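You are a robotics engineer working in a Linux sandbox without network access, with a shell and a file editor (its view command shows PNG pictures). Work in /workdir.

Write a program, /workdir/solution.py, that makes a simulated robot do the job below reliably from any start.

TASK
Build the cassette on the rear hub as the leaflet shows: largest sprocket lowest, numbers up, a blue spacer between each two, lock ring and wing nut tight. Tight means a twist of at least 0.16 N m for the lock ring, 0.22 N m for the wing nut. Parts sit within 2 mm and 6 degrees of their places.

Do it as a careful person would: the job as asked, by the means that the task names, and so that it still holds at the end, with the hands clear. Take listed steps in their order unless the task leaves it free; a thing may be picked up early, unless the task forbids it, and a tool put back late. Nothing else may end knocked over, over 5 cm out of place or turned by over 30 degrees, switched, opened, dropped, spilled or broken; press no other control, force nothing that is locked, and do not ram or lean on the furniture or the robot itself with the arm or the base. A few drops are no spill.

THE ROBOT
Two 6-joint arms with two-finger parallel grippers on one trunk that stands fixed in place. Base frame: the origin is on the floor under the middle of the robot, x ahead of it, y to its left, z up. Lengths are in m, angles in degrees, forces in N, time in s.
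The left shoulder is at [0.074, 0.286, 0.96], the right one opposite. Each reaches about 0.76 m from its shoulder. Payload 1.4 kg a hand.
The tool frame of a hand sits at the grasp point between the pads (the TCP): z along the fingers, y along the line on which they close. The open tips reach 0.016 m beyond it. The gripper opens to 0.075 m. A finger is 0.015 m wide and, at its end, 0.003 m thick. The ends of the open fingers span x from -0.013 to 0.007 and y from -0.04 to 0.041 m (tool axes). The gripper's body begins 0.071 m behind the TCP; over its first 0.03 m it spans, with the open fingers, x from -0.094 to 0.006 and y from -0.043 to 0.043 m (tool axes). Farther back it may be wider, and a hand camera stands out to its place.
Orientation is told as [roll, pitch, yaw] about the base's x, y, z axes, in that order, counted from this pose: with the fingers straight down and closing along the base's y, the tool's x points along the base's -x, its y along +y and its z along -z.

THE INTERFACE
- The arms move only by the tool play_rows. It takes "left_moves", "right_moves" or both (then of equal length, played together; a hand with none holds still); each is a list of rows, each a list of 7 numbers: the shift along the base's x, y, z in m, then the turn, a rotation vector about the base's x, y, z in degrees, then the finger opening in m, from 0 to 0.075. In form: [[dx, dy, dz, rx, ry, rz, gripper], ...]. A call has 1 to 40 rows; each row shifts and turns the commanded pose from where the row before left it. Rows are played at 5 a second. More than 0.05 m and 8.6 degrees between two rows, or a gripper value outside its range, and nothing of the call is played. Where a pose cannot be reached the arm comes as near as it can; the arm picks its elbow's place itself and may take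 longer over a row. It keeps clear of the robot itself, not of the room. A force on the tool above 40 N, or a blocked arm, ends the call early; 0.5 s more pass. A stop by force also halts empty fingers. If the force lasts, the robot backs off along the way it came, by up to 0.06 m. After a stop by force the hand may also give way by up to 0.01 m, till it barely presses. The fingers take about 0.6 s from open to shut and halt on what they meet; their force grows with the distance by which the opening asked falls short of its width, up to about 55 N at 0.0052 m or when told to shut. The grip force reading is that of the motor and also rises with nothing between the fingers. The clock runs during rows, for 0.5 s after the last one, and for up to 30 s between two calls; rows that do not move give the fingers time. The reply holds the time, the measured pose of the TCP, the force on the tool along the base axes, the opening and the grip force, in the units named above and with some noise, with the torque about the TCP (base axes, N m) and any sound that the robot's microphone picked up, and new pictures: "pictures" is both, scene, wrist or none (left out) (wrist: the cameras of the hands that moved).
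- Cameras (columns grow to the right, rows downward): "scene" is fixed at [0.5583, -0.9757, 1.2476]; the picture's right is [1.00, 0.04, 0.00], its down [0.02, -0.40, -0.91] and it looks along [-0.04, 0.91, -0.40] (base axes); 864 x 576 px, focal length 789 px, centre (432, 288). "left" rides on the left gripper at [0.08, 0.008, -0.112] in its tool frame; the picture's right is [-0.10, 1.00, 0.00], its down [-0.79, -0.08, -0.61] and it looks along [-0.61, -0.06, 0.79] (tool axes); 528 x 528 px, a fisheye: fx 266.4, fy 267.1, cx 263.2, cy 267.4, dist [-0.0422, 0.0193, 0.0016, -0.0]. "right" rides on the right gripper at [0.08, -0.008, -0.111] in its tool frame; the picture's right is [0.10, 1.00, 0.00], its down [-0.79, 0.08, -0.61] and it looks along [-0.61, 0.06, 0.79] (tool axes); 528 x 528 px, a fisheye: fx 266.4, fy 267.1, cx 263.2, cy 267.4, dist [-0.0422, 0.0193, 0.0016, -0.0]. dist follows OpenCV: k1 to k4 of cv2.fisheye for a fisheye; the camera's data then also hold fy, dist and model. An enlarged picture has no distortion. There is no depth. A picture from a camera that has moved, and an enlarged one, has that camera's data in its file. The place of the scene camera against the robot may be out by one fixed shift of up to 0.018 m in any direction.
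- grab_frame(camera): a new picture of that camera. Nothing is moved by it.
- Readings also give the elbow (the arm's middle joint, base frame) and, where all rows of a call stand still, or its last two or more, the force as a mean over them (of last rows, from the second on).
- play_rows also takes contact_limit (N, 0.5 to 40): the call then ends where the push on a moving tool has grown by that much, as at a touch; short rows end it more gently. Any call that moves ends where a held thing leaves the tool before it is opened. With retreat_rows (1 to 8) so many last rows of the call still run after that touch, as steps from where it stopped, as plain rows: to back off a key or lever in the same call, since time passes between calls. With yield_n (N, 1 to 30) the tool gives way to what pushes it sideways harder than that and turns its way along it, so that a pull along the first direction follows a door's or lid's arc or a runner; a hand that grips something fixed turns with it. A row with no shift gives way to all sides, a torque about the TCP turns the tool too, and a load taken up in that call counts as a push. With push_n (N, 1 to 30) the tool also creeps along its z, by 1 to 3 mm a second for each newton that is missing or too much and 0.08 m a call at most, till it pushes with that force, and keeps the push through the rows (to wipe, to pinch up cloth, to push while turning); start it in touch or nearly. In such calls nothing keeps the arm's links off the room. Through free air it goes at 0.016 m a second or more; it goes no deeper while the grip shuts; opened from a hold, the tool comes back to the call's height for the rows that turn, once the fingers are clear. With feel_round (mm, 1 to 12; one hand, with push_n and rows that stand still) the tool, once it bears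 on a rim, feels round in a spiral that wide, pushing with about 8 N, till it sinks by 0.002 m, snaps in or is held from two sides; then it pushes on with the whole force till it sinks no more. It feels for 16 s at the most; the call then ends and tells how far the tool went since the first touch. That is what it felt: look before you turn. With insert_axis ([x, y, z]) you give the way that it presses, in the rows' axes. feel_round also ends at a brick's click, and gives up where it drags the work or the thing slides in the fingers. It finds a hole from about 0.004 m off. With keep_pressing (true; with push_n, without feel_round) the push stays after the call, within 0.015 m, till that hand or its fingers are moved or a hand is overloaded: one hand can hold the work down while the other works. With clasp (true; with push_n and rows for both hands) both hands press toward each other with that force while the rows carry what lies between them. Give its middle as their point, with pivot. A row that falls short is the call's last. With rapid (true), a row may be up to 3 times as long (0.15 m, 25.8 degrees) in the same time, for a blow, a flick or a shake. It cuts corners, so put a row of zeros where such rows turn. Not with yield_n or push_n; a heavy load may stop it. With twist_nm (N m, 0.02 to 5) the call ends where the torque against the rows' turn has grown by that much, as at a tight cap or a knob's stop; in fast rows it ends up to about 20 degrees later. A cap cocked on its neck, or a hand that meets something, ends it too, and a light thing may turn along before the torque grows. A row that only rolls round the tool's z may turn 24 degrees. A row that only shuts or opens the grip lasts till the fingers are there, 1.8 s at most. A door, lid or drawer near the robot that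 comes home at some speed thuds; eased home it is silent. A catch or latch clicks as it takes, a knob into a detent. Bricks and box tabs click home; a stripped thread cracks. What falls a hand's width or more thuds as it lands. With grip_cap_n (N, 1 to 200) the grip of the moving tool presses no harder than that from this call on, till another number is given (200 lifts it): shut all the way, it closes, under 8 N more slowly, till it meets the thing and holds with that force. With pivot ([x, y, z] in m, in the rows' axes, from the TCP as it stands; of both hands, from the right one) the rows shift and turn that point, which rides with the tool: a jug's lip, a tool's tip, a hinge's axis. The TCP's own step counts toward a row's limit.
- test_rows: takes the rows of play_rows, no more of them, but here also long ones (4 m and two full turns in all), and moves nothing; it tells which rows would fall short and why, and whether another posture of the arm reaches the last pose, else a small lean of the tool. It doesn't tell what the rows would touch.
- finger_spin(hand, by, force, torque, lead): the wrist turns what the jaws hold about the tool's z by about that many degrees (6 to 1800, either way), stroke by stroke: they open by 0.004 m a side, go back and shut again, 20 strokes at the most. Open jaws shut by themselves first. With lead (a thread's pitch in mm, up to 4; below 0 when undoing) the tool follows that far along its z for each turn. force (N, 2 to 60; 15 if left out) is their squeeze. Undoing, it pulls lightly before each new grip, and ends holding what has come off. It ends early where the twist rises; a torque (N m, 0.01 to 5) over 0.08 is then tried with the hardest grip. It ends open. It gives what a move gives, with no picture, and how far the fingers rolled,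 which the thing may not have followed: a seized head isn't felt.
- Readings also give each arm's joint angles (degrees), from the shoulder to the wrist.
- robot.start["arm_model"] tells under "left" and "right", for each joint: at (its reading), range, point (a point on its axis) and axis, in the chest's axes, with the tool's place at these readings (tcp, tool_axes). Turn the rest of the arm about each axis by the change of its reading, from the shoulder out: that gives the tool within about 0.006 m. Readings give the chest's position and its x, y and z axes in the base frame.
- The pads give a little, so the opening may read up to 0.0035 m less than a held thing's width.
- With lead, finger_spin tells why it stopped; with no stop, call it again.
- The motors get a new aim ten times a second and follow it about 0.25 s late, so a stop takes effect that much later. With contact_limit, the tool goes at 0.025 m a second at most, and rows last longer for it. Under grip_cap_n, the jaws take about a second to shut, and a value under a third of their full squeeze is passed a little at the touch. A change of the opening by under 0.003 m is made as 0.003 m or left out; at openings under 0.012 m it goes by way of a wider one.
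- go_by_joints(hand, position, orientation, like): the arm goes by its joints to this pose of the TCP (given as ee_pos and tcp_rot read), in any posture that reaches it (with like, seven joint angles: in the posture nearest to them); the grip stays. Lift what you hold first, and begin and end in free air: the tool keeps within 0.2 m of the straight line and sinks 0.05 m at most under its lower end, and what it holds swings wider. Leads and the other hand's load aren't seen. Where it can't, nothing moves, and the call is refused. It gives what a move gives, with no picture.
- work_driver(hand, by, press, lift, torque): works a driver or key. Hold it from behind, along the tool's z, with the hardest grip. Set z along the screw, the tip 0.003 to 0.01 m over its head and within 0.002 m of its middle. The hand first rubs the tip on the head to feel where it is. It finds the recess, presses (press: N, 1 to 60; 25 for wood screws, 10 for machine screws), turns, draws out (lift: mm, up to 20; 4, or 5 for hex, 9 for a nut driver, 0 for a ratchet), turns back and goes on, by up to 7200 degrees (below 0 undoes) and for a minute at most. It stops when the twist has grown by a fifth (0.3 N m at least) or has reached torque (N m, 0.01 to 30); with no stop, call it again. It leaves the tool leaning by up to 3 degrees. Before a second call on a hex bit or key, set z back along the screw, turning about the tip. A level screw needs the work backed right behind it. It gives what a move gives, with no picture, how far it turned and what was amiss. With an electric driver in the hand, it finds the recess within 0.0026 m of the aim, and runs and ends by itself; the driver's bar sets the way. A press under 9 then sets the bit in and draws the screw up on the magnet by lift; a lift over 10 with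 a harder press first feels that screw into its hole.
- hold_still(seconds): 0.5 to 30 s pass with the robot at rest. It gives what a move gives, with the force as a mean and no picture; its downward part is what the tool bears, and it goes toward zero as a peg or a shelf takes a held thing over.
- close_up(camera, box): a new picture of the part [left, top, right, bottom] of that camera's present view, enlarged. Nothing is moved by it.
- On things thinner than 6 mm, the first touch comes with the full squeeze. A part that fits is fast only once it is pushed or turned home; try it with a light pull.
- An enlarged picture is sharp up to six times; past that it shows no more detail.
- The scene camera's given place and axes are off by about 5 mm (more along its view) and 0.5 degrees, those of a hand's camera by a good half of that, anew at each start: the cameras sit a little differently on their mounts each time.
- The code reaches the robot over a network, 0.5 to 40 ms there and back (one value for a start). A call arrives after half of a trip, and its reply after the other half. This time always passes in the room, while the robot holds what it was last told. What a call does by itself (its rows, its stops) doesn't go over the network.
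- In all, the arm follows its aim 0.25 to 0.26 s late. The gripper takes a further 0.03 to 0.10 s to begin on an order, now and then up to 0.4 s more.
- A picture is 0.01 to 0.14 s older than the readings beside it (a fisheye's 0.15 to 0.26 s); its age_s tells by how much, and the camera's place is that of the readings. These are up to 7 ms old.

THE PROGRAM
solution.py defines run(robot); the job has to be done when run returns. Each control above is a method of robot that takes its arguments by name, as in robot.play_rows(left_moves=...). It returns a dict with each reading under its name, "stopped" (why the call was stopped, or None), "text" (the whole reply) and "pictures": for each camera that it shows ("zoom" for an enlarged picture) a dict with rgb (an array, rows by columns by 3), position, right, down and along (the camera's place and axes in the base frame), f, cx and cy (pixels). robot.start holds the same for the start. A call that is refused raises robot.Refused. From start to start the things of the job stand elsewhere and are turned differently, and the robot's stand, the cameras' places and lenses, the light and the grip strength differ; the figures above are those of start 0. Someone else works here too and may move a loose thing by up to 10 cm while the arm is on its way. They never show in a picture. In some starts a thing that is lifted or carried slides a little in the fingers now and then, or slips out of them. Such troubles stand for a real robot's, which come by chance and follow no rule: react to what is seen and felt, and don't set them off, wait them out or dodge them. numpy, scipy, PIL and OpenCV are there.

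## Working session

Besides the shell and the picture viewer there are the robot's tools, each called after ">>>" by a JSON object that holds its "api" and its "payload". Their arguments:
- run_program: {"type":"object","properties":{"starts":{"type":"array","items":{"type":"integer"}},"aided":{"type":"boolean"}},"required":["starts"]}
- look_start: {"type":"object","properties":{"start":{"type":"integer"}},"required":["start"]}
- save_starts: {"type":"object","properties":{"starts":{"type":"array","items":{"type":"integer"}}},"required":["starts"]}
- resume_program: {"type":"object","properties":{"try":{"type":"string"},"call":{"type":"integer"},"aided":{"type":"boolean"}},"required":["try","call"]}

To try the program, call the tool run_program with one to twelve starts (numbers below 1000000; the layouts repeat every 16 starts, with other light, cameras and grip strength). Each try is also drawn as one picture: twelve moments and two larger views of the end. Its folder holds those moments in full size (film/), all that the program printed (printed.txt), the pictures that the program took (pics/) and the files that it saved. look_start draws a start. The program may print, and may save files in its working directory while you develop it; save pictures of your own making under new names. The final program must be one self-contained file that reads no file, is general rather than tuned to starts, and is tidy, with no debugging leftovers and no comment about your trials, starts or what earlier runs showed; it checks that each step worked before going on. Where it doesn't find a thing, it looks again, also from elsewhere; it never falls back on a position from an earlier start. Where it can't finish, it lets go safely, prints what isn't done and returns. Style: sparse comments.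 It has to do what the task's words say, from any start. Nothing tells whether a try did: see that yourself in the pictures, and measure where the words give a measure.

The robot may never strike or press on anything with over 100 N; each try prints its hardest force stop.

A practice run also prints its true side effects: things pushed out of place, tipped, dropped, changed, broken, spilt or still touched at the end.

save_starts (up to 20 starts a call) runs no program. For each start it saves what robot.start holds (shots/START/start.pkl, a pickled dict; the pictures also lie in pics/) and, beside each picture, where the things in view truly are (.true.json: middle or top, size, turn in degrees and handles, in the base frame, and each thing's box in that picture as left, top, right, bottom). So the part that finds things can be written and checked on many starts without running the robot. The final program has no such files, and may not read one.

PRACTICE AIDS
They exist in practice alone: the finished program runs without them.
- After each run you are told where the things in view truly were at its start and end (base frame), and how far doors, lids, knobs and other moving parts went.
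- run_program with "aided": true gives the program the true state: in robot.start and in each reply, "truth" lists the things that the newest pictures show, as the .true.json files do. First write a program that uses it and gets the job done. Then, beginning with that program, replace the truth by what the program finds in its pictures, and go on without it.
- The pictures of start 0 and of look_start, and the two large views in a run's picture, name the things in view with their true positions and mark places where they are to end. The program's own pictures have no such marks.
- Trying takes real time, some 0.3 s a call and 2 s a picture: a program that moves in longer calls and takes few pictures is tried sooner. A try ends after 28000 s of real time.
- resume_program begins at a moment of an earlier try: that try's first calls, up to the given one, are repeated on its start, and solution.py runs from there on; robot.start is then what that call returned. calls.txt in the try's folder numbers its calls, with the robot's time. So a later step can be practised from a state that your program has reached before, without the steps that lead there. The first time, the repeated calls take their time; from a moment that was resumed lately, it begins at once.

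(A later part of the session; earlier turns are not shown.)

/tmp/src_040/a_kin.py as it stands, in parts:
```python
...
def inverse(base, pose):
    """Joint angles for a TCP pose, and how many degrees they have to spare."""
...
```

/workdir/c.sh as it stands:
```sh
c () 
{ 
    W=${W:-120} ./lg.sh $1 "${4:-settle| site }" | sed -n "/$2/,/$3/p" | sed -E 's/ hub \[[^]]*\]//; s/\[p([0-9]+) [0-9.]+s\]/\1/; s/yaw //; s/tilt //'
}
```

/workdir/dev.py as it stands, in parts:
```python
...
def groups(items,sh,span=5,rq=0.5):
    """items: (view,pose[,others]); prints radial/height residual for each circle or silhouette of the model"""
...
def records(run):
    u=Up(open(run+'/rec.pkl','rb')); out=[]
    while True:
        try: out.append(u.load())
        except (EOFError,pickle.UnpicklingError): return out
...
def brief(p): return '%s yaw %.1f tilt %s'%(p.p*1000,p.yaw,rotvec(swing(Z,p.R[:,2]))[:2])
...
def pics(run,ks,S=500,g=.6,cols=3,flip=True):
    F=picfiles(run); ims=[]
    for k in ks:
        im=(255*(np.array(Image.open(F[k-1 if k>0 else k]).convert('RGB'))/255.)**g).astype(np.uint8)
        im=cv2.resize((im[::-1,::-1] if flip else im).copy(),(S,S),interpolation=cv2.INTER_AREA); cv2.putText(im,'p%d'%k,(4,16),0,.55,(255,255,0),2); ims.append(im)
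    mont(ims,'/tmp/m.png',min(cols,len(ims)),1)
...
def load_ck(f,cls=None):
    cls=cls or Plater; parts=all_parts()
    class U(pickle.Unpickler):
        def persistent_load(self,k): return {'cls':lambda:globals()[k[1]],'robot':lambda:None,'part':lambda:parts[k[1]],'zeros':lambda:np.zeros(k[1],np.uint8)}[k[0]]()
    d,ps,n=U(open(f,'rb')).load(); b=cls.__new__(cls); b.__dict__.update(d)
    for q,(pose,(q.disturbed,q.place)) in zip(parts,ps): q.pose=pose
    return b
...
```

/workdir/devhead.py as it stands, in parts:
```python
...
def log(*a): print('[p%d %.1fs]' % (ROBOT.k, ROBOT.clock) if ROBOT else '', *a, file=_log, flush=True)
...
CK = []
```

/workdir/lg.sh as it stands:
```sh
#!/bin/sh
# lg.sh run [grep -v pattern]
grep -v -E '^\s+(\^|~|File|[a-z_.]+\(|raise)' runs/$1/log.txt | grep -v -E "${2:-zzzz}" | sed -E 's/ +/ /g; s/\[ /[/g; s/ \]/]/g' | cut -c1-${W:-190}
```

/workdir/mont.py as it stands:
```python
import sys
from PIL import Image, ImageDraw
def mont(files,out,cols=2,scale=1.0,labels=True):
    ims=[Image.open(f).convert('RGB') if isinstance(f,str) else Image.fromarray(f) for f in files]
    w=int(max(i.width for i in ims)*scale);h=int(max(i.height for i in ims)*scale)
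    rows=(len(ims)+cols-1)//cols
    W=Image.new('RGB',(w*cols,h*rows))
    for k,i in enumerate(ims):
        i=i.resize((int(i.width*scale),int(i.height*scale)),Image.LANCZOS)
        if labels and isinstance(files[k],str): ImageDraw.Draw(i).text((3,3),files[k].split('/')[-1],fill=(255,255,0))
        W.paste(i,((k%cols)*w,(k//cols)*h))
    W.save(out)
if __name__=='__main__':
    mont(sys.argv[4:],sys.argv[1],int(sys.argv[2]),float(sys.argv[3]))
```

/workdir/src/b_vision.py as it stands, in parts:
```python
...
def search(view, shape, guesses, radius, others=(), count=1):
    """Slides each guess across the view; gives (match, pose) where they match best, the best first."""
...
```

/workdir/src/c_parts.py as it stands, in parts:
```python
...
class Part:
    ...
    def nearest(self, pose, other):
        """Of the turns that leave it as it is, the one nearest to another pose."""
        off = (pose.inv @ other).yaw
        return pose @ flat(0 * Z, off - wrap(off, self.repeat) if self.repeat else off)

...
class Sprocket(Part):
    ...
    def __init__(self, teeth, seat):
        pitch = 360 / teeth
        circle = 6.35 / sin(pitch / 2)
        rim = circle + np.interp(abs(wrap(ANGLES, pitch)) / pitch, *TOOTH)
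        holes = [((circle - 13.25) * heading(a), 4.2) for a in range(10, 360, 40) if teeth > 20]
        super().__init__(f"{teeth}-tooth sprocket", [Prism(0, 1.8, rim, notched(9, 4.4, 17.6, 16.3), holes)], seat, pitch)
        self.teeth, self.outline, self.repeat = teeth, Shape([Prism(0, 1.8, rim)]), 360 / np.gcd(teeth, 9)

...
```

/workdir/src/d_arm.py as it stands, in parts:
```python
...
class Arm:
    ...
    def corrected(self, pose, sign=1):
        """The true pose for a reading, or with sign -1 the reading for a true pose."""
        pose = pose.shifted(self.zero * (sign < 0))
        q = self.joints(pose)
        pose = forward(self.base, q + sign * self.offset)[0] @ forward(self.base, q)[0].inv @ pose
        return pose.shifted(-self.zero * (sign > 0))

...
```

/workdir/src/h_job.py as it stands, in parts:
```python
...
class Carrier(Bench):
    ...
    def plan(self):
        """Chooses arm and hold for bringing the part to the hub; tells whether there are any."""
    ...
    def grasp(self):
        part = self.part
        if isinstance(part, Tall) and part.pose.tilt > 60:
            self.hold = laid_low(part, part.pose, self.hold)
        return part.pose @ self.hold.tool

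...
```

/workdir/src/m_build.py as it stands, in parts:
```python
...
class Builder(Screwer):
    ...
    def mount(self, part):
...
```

View /tmp/m.png

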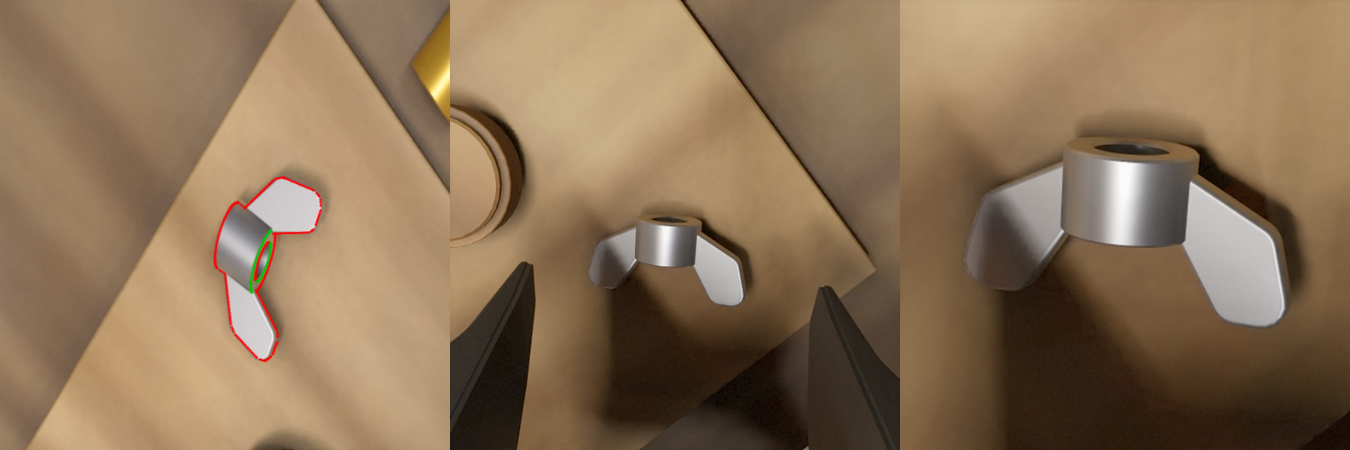

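```bash
cd /workdir && grep -E "p31[67] " runs/045_start338/log.txt | cut -c1-30 | tr '\n' ' '; echo; awk '$2>1858 && $2<1885' runs/045_start338/calls.txt | tr '\n' ';'; echo; grep -E "p39[678] " runs/045_start344/log.txt | cut -c1-30| tr '\n' ' '; awk '$2>2033 && $2<2052' runs/045_start344/calls.txt | tr '\n' ';'; cat > /tmp/f.py <<'E'
from dev import *
run='runs/045_start344'
b=load_ck(glob.glob(run+'/ck*_p19.pkl')[0],Builder); part=b.part=b.parts[19]; b.tried=[]; b.plan(); arm=b.arm
R=[r for r in records(run) if r['tag']=='locate' and r['views'][0]['rgb'] in (397,398)]
print()
for r in R:
    part.pose=part.nearest(r['pose'],part.pose); t=b.grasp(); v=r['views'][0]['pose']@arm.mount.inv
    print(r['where'],'goal',t.p*1e3,np.round(inverse(arm.base,t)[0]),'seen from',v.p*1e3,np.round(inverse(arm.base,v)[0]), np.round(inverse(arm.base,arm.corrected(t,-1))[0]))
E
python3 - < /tmp/f.py; sed -n '/^def inverse/,/^def bent/p' src/a_kin.py
```

```text
[p316 1862.1s]   site 0.60 [ 0 [p316 1862.1s]   thread 0.72 [ [p317 1866.0s]   site 0.59 [-0 [p317 1866.0s]   thread 0.76 [ [p317 1866.0s] TROUBLE the lef 
1400 1861.4 s play_rows;1401 1862.1 s play_rows;1402 1862.2 s close_up;1403 1864.6 s play_rows;1404 1865.3 s play_rows;1405 1866.0 s play_rows;1406 1866.1 s close_up;1407 1867.9 s play_rows;1408 1869.5 s play_rows;1409 1874.1 s play_rows;1410 1874.8 s play_rows;1411 1874.8 s close_up;1412 1875.0 s close_up;1413 1876.8 s play_rows;1414 1881.8 s play_rows;1415 1882.5 s play_rows;1416 1882.6 s close_up;
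[p396 2034.5s]   eye 0.87 0.49 [p396 2034.5s] SEAT washer [ 0 [p396 2034.5s] CK 1642 p19 [p396 2034.5s] ===== wing nut  [p398 2046.5s] close 0.72 [0.1 [p398 2047.3s] TROUBLE the rig [p398 2050.5s] ===== wing nut  1640 2033.8 s play_rows;1641 2034.5 s play_rows;1642 2034.6 s close_up;1643 2036.3 s play_rows;1644 2037.0 s play_rows;1645 2044.0 s play_rows;1646 2044.7 s play_rows;1647 2044.7 s close_up;1648 2045.8 s play_rows;1649 2046.5 s play_rows;1650 2046.5 s close_up;1651 2047.3 s play_rows;1652 2048.0 s play_rows;1653 2049.0 s play_rows;1654 2050.5 s play_rows;1655 2051.4 s play_rows;
find<find_again goal [ 283.29 -218.32  761.96] [ 40.  17. 150.  11. -13. -98.] seen from [ 285.31 -223.76  810.52] [ 41.   5. 148.  25. -16. -96.] [ 41.  16. 151.  10. -14. -96.]
look_closely<close_in goal [ 283.14 -218.26  762.55] [ 40.  17. 150.  11. -14. -98.] seen from [ 284.9  -223.54  806.19] [ 41.   6. 148.  24. -16. -96.] [ 41.  16. 151.  10. -14. -96.]
def inverse(base, pose):
    """Joint angles for a TCP pose, and how many degrees they have to spare."""
    w = pose @ WRIST - base
    bearing = azimuth(w)
    out, along = heading(bearing), pose.R[:, 2]
    pitch = atan(-along[2], along @ out)
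    r = norm(w[:2]) - SHOULDER_OUT - LINK * cos(pitch)
    h = w[2] + LINK * sin(pitch)
    c = (r * r + h * h - UPPER ** 2 - FORE ** 2) / (2 * UPPER * FORE)
    knee = np.degrees(np.arccos(np.clip(c, -1, 1)))
    lift = atan(r, h) - atan(FORE * sin(knee), UPPER + FORE * cos(knee))
    m = attitude(bearing, 90 - pitch).T @ pose.R
    q = np.array([bearing, lift, knee + FORE_RISE, pitch - lift - knee - FORE_RISE + 90,
                  atan(m[1, 2], m[2, 2]), atan(-m[0, 1], m[0, 0])])
    return q, min((q - LOW).min(), (HIGH - q).min(), (knee - 20) / 2 - 200 * max(0, c - 1))


def bent(base, pose, force, at):
```

```bash
cd /workdir && . ./c.sh; W=135 c 045_start344 'p247 .*=====' 'p350 ' 'settle| site |eye 0.[0-4]|FOOT|close|TROUBLE stopped' | sed -E 's/stopped in row/row/; s/-tooth sprocket/T/; s/; the commanded.*//' | cut -c1-120; echo; W=135 c 045_start345 'p244 .*=====' 'p272 ' 'settle| site |eye 0.[0-4]|FOOT|close|MISS' | awk 'NR<9 || /TROU|SEAT/ || NR%6==0' | cut -c1-120;  echo; W=135 c 045_start341 'p283 .*=====' 'p321 ' 'settle| site |eye 0.[0-4]|FOOT|close|MISS' | awk '!/held/ || NR<14' | cut -c1-120
```

```text
247 ===== 12T right lean 48 160.0 slant 0
251 sank True [-0.66 -0.82 -0.96 -0.15 0.19 -0.08]
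251 w 51.3 of 52.8
252 held 0.90 [0.8 0.08 0.22] 0.1 [0.05 0.05] w 51.3 corner [-1.5 -0.53 -3.62]
252 STOPPED play_rows row 10 (right hand): the held thing left the tool
257 NOT ON HUB
309 ===== 12T right lean 48 160.0 slant 0
314 sank False [7.97 10.69 8.86 1.82 -2.47 0.76]
314 TROUBLE something keeps the fingers from the 12T
315 ===== 12T right lean 44 120.0 slant 0
320 sank False [13.66 3.87 14.59 1.16 -3.63 0.13]
320 TROUBLE something keeps the fingers from the 12T
321 ===== 12T right lean 44 200.0 slant 0
326 sank False [5.95 4.97 10.92 0.87 -1.58 -0.01]
326 TROUBLE something keeps the fingers from the 12T
327 ===== 12T right lean 44 200.0 slant 0
331 sank True [0.14 2.34 0.01 -0.01 -0.37 0.33]
331 w 51.3 of 52.8
332 held 0.92 [0.44 0.48 -0.58] -0.2 [3.66 1.72] w 51.3 corner [0.39 1.6 -2.58]
333 held 0.86 [0.15 -0.45 -0.1] 0.1 [-0.04 -0.02] w 51.3 corner [0.24 2.05 -2.48]
333 at [4.2 3.97 55.58] -160.3 [0.29 1.02] [-1.6 -2.6 -0.2]
334 held 0.87 [-0.07 0.3 0.1] -0.0 [0.01 0.01] w 51.3 corner [0.31 1.75 -2.58]
334 at [3.34 4.08 21.86] -160.3 [0.25 1.] [0.1 0.3 1.8]
334 STOPPED play_rows row 2 (right hand): the held thing left the tool
338 eye 0.87 0.63 [1.65 -2. -0.03] -166.4 [4.72 4.83] [0.6 -0.3 1.3]
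338 SEAT 12T [1.87 -1.75 2.59] -166.4 [4.72 4.83]
338 ===== 12T left lean 16 200.0 slant 0
341 sank True [-0.62 -0.25 0.19 0.65 -0.29 -0.11]
341 w 51.7 of 52.8
342 held 0.91 [0.16 1.4 1.87] -2.3 [-0.24 -0.47] w 51.7 corner [4.32 1.87 -4.03]
343 held 0.89 [-0.04 0.03 -0.09] 0.0 [-0.01 0.] w 51.7 corner [4.35 1.84 -3.94]
343 at [2.7 0.4 43.75] -160.4 [0.23 0.36] [-2.1 0.5 -1.2]
344 held 0.87 [-0.04 -0.05 -0.02] 0.0 [-0.01 -0.01] w 51.7 corner [4.4 1.89 -3.92]
344 at [1.84 -1.98 10.36] -160.1 [0.29 0.27] [0.7 0.4 0.3]
345 held 0.79 [0.04 0. 0.1] 0.1 [-0.05 0.03] w 51.7 corner [4.36 1.89 -4.01]
345 at [0.14 0.24 -0.91] -159.6 [0.5 -0.2] [-2.2 1.3 1.1]
346 eye 0.82 0.53 [-0.74 0.03 -0.3] -160.1 [-5.49 -0.72] [0.6 -0.3 1.3]
346 SEAT 12T [-0.43 0.38 2.21] -160.1 [-5.49 -0.72]
346 ===== 12T left lean 16 200.0 slant 0
349 sank True [0.69 0.18 0.14 0.34 -0.37 0.02]
349 w 51.3 of 52.8
350 held 0.89 [1.03 -0.62 1.54] -0.6 [-0.75 0.67] w 51.3 corner [2.26 3.82 -3.67]

244 ===== spacer right lean 48 120 slant 0
248 sank True [-0.13 1.04 -1.12 -0.09 0.02 0.09]
248 w 40.3 of 42.0
249 held 0.89 [-0.43 1.24 -0.21] 0.0 [0.17 0.11] w 40.3 corner [0.66 -0.15 -3.3]
250 held 0.87 [-0.06 -0.07 0.] -0.0 [0.01 0.02] w 40.3 corner [0.73 -0.08 -3.3]
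250 at [2.85 0.28 44.3] 119.6 [0.33 -0.16] [-2.2 -1.7 -1.4]
251 held 0.88 [-0.13 0.09 0.06] -0.0 [-0. 0.] w 40.3 corner [0.85 -0.17 -3.36]
251 at [1.24 -1.02 12.5] 120.1 [0.01 -0.11] [0. -0.3 1.]
253 at [-0.66 0.47 -1.11] 120.3 [0.43 -0.25] [0. 0.5 2.8]
256 at [-0.29 -0.39 -0.78] 120.3 [2.46 1.61] [-1.1 -1.1 1.4]
259 at [-0.49 -0.09 -0.71] 120.4 [0.46 -0.] [-1.6 -0.6 1.]
262 at [-0.57 -0.17 -0.64] 120.5 [0.49 0.21] [2.6 2.5 3.9]
265 at [-0.15 -1. -0.47] 120.4 [0.66 -0.09] [1.9 2.3 3.]
268 at [-0.93 -1. 0.09] 120.6 [0.74 -0.06] [-2.6 -2.4 1.5]
270 TROUBLE the spacer does not go on
272 eye 0.86 0.60 [0.48 0.32 -6.34] 121.2 [-0.21 0.21] [1.2 -1.2 0.2]

283 ===== 12-tooth sprocket left lean 16 120.0 slant 0
286 sank True [-0.31 0.55 -0.67 0.22 -0.34 0.09]
286 w 51.3 of 52.8
287 held 0.88 [-0.13 -0.13 1.66] 0.2 [-0.23 1.15] w 51.3 corner [-0.9 5.45 -4.57]
288 held 0.90 [-0.04 -0.03 -0.09] -0.0 [0. 0.] w 51.3 corner [-0.86 5.48 -4.48]
288 at [-1.86 0.12 44.05] 121.4 [-0.22 -0.1] [-2.3 1.1 -0.9]
289 held 0.89 [0.04 -0.01 0.03] -0.0 [-0.01 0.01] w 51.3 corner [-0.9 5.49 -4.51]
289 at [-1.28 0.28 13.19] 120.8 [0.38 0.04] [0.5 0.5 1.]
290 held 0.78 [0.02 -0.07 -0.11] 0.0 [0.01 -0.02] w 51.3 corner [-0.92 5.55 -4.4]
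290 at [0.14 0.21 -0.43] 120.0 [0.77 -0.4] [0.7 1.3 3.2]
291 eye 0.85 0.47 [-0.04 -0.8 -0.54] 119.8 [1.58 5.11] [1.6 -0.8 0.3]
291 SEAT 12-tooth sprocket [0.38 -0.33 1.86] 119.8 [1.58 5.11]
291 ===== 12-tooth sprocket left lean 16 120.0 slant 0
294 sank True [0.1 0.46 0.04 0.5 -0.27 -0.04]
294 w 51.7 of 52.8
295 TROUBLE the 12-tooth sprocket is not in the fingers
296 ===== 12-tooth sprocket left lean 16 120.0 slant 0
299 sank True [-0.29 0.4 -0.52 0.21 -0.18 0.14]
299 w 51.3 of 52.8
301 at [3.6 -2.49 37.94] 118.5 [-1.69 0.03] [2.1 -1.8 0.4]
302 at [1.09 -1.25 9.02] 119.5 [-0.34 -0.55] [0.9 -0.7 0.9]
303 at [-0.65 0.07 0.26] 120.7 [0.54 0.07] [0. 0.1 4.1]
304 at [-1.13 -1.12 -0.02] 120.5 [0.37 -0.83] [-0.6 0.4 1.]
305 at [0.36 -0.33 0.04] 120.3 [0.3 0.05] [-0.7 0.1 3.2]
306 at [0.35 -0.35 0.12] 120.3 [-0.87 0.57] [0.2 -0.2 1.9]
307 at [0.41 -0.67 0.08] 119.8 [0.51 -0.] [-0.7 -0.4 4.3]
308 at [0.38 -0.61 0.09] 119.7 [-0.5 0.15] [-0.8 0.9 1.2]
309 at [0.38 -0.57 0.09] 120.1 [0.66 -0.08] [0.5 0.1 3.3]
310 at [0.28 -0.5 0.18] 119.9 [-0.07 -0.32] [1.2 0. 2.6]
311 at [0.3 -0.29 0.12] 120.0 [0.63 -0.27] [-0.7 0. 1.8]
312 at [-0.28 -1.77 0.13] 119.8 [-0.01 -0.33] [-3.1 0.9 0.8]
313 at [0.38 -0.32 0.08] 120.0 [0.31 -0.23] [-1.4 -0.3 4.4]
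314 at [-0.75 -0.92 0.07] 120.0 [0.46 -0.49] [-3. 1.2 -1.1]
315 at [0.78 -0.28 0.3] 119.8 [0.45 -0.39] [-0.2 -0.4 3.]
316 at [-0.1 -2.61 0.21] 119.8 [-0.25 -0.52] [-3.7 1.3 -0.9]
317 at [0.19 0.07 -0.31] 120.1 [0.47 -0.34] [-0.7 1.1 1.7]
318 at [0.16 -0.21 -0.09] 119.9 [0.48 -0.67] [0.6 1.2 1.]
319 at [1.37 0.37 0.27] 119.6 [0.33 -0.49] [0.5 -0.6 3.]
320 at [0.19 0.24 -0.46] 120.0 [0.44 -0.64] [1.5 -0.3 3.]
321 eye 0.79 0.52 [-0.48 -0.32 -2.32] 119.3 [-0.17 0.17] [1.6 -0.8 0.3]
```

```bash
cd /workdir && cat > /tmp/f.py <<'E'
import re,collections,numpy as np
D=collections.defaultdict(list)
for s in (338,341,344,345):
    L=open('runs/045_start%d/log.txt'%s).read().split('\n'); idx=0; cur=None
    for l in L:
        n=[float(x) for x in re.findall(r'-?\d+\.?\d*',l.split(']',1)[1] if ']' in l else '')]
        if ' CK ' in l: idx=int(l.split('p')[-1])
        if '=====' in l: cur=dict(idx=idx,arm=re.search('(left|right) lean (\d+)',l).groups(),c=None,miss=0,s=s); D[idx].append(cur)
        elif cur is None: continue
        elif 'sank' in l: cur['sank']=n[2]
        elif ' held ' in l and 'corner' in l and cur['c'] is None: cur['c']=n[-1]; cur['dz']=n[3]
        elif 'MISS' in l: cur['miss']+=1
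for k in sorted(D): print(k,' | '.join('%s%s s%.1f d%.1f c%.1f m%d'%(c['arm'][0][0],c['arm'][1],c.get('sank',9),c.get('dz',9),c['c'],c['miss']) for c in D[k] if c['c'] is not None))
E
python3 - < /tmp/f.py
```

```text
0 l36 s-0.4 d-1.0 c-4.0 m0 | l28 s0.3 d2.1 c-6.0 m0 | l28 s-3.0 d0.4 c-7.7 m0 | l28 s-0.7 d1.8 c-6.8 m0
1 l28 s-0.8 d0.2 c-5.7 m0 | l28 s0.4 d1.8 c-6.0 m0 | l28 s-0.7 d1.0 c-6.4 m0 | l28 s0.3 d0.8 c-5.2 m1
2 l16 s0.1 d0.5 c-3.3 m0 | l20 s0.4 d4.0 c-6.6 m0 | l36 s-0.8 d3.2 c-7.1 m0 | l24 s-0.8 d0.5 c-4.3 m0
3 l28 s0.0 d1.2 c-5.7 m0 | l28 s-0.4 d0.9 c-5.8 m0 | l28 s0.1 d0.8 c-5.1 m0 | l28 s-1.0 d0.2 c-5.9 m1
4 l32 s0.2 d1.4 c-4.2 m0 | l36 s0.5 d1.4 c-4.0 m0 | l24 s0.1 d2.5 c-5.5 m0 | l24 s0.5 d0.6 c-3.1 m0
5 l28 s-1.0 d0.0 c-5.6 m0 | l28 s-0.1 d-0.2 c-4.3 m0 | l28 s-0.9 d0.2 c-5.8 m1 | l28 s-0.4 d-0.0 c-4.9 m0
6 l16 s0.1 d1.1 c-3.9 m0 | l32 s-1.0 d1.4 c-5.4 m0 | l36 s-1.8 d2.4 c-7.2 m0 | l40 s-0.1 d1.0 c-4.0 m0
7 l32 s0.0 d0.5 c-5.1 m1 | l28 s-0.6 d0.8 c-5.8 m0 | l28 s-1.0 d1.8 c-7.4 m0 | r48 s-1.4 d-0.1 c-5.9 m0
8 l20 s-0.1 d4.2 c-7.3 m0 | l16 s-0.7 d1.8 c-5.5 m0 | l16 s-0.5 d1.1 c-4.6 m0 | l24 s-1.9 d1.4 c-6.3 m0
9 r32 s-0.5 d-0.9 c-4.1 m0 | r48 s-1.0 d-0.2 c-5.4 m0 | r48 s0.4 d1.1 c-5.2 m3 | r48 s-0.2 d-0.2 c-4.6 m0
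10 l16 s-0.3 d2.4 c-5.7 m0 | l24 s-0.3 d3.8 c-7.1 m0 | l16 s0.4 d2.0 c-4.6 m0 | l40 s-0.9 d-0.0 c-3.9 m0
11 l48 s0.2 d0.7 c-3.5 m0 | r48 s-1.5 d-0.1 c-4.4 m0 | r48 s-2.6 d-0.9 c-4.7 m0 | r48 s-1.0 d0.8 c-4.9 m0
12 l36 s-1.2 d1.1 c-5.3 m0 | l16 s-0.7 d1.9 c-5.6 m0 | l16 s0.3 d1.6 c-4.3 m0 | r48 s0.1 d-0.0 c-3.0 m0
13 l16 s-1.4 d-0.1 c-3.8 m0 | l16 s0.3 d2.1 c-4.2 m0 | l16 s0.1 d1.5 c-3.8 m0 | l24 s-0.4 d0.7 c-3.5 m0
14 l24 s0.0 d0.8 c-3.2 m1 | l16 s-0.0 d1.0 c-3.5 m0 | l24 s0.1 d0.9 c-3.2 m0 | r48 s-1.1 d-0.2 c-3.3 m10
15 l48 s-1.2 d-0.3 c-3.4 m0 | r48 s-1.3 d0.1 c-3.8 m0 | l16 s-0.7 d1.7 c-4.6 m0 | l16 s0.0 d5.5 c-9.5 m0 | l16 s-0.5 d1.6 c-4.0 m9 | r48 s-1.0 d0.2 c-3.6 m0 | r44 s0.0 d-0.6 c-2.6 m0 | l16 s0.2 d1.9 c-4.0 m0 | l16 s0.1 d1.5 c-3.7 m2 | r44 s0.0 d0.5 c-2.9 m1
16 l16 s0.1 d2.0 c0.6 m0 | l16 s-0.1 d1.7 c0.6 m0 | l16 s-1.1 d2.2 c-0.8 m0 | l28 s0.1 d2.3 c0.3 m0
17 l24 s0.0 d2.7 c9.5 m1 | r68 s-0.6 d1.4 c10.0 m0 | l24 s0.2 d1.2 c11.2 m0 | l44 s-0.1 d0.2 c10.9 m1
18 l16 s-0.9 d0.2 c-3.5 m0 | l16 s-1.7 d0.0 c-4.1 m0 | l16 s-0.1 d1.2 c-3.7 m1 | l24 s0.3 d0.3 c-2.4 m1
19 l32 s-0.7 d2.4 c8.1 m1 | r88 s0.2 d0.6 c11.4 m1 | r40 s0.1 d1.1 c9.8 m1<stdin>:8: SyntaxWarning: invalid escape sequence '\d'
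```

```bash
cd /workdir && . ./c.sh; W=135 c 045_start344 'p309 .*=====' 'p315 ' 'zzz' | cut -c1-90 | head -24; cat > /tmp/f.py <<'E'
from dev import *
run='runs/045_start344'
for r in records(run):
    if r['tag']=='locate' and r['views'][0]['rgb'] in (246,248,310,314,331) and r['score']>.5 and len(r['shape'].bodies)==1: print(r['views'][0]['rgb'],r['where'],brief(r['pose']))
pics(run,[310,314,331],450)
E
python3 - < /tmp/f.py
```

```text
309 ===== 12-tooth sprocket right lean 48 160.0 slant 0
311 close 0.89 [0.28 0.31 -0.33] 0.0 [-0.01 0.04]
311 settle 0 [-0.86 -8.17 -1.85 -1.53 0.23 -0.77]
311 settle 1 [-0.66 -7.57 -1.95 -1.37 0.61 -0.84]
312 close 0.84 [0.12 -2.68 0.98] -0.3 [-0.09 -0.1]
312 settle 0 [-4.48 -5.88 -8.88 -1.14 1.14 -0.36]
312 settle 1 [-4.38 -6.08 -7.88 -1.09 1.22 -0.37]
313 close 0.87 [0.16 0.49 -0.52] 0.0 [-0. 0.04]
313 settle 0 [-1.74 -7.63 -5.43 -1.21 0.96 -0.67]
313 settle 1 [-2.94 -7.43 -5.23 -1.26 0.88 -0.56]
314 close 0.86 [-0.19 -0.33 0.29] -0.1 [-0.03 -0.02]
314 sank False [7.97 10.69 8.86 1.82 -2.47 0.76]
314 TROUBLE something keeps the fingers from the 12-tooth sprocket
315 FOOT 0.74 [2.89 -0.45 -0.] 0.3 [0.01 0.01]
246 see_held<sight [441.76 149.07 887.08] yaw 32.1 tilt [-0.57  0.03]
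248 find<find [ 419.12 -230.15  759.94] yaw 30.9 tilt [-0.6   0.12]
310 find<find [ 512.06 -102.59  756.89] yaw 14.4 tilt [17.14  0.57]
314 look_closely<close_in [ 513.03 -104.69  756.65] yaw 14.1 tilt [17.08  0.47]
331 look_closely<close_in [ 512.65 -105.11  756.76] yaw 14.0 tilt [17.28  0.86]
```

View /tmp/m.png

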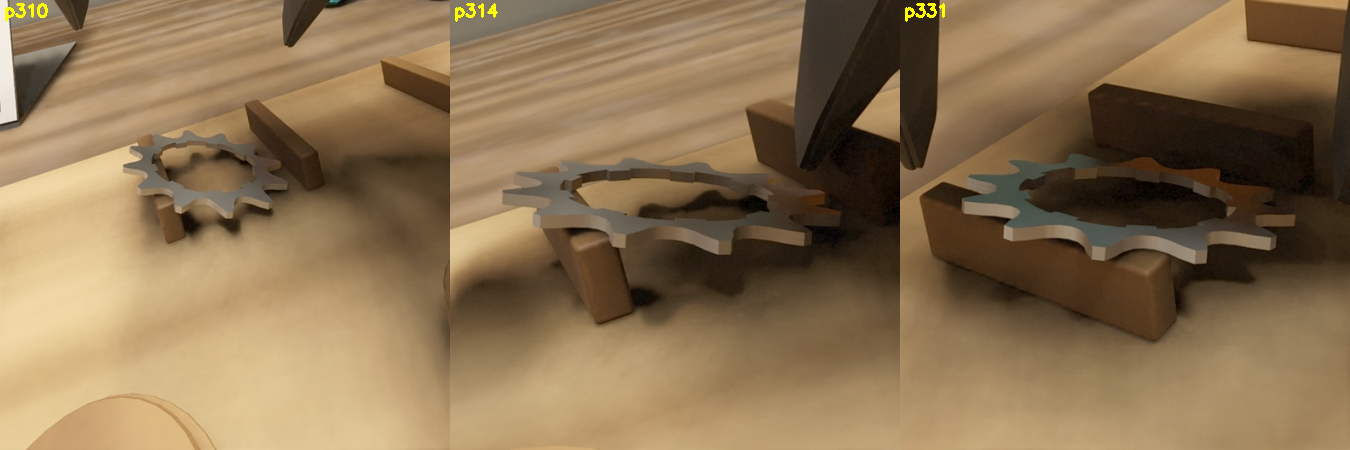

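```bash
cd /workdir && ls && wc -l src/*.py
```

```text
c.sh
cal0.py
cal1.py
dev.py
devhead.py
ed.py
exp
geo0.py
kin.py
lg.sh
lib0.py
mk.sh
mont.py
old
pics
runs
shots
show.py
sm.py
solution.py
src
start0
t1.py
t10.py
t2.py
t3.py
t4.py
t5.py
t6.py
t7.py
t8.py
t9.py
vis0.py
  157 src/a_kin.py
  335 src/b_vision.py
  211 src/c_parts.py
  189 src/d_arm.py
   77 src/e_room.py
  206 src/f_bench.py
   89 src/g_hold.py
  230 src/h_job.py
  106 src/i_fit.py
  106 src/j_wide.py
   81 src/k_screw.py
  130 src/m_build.py
 1917 total
```

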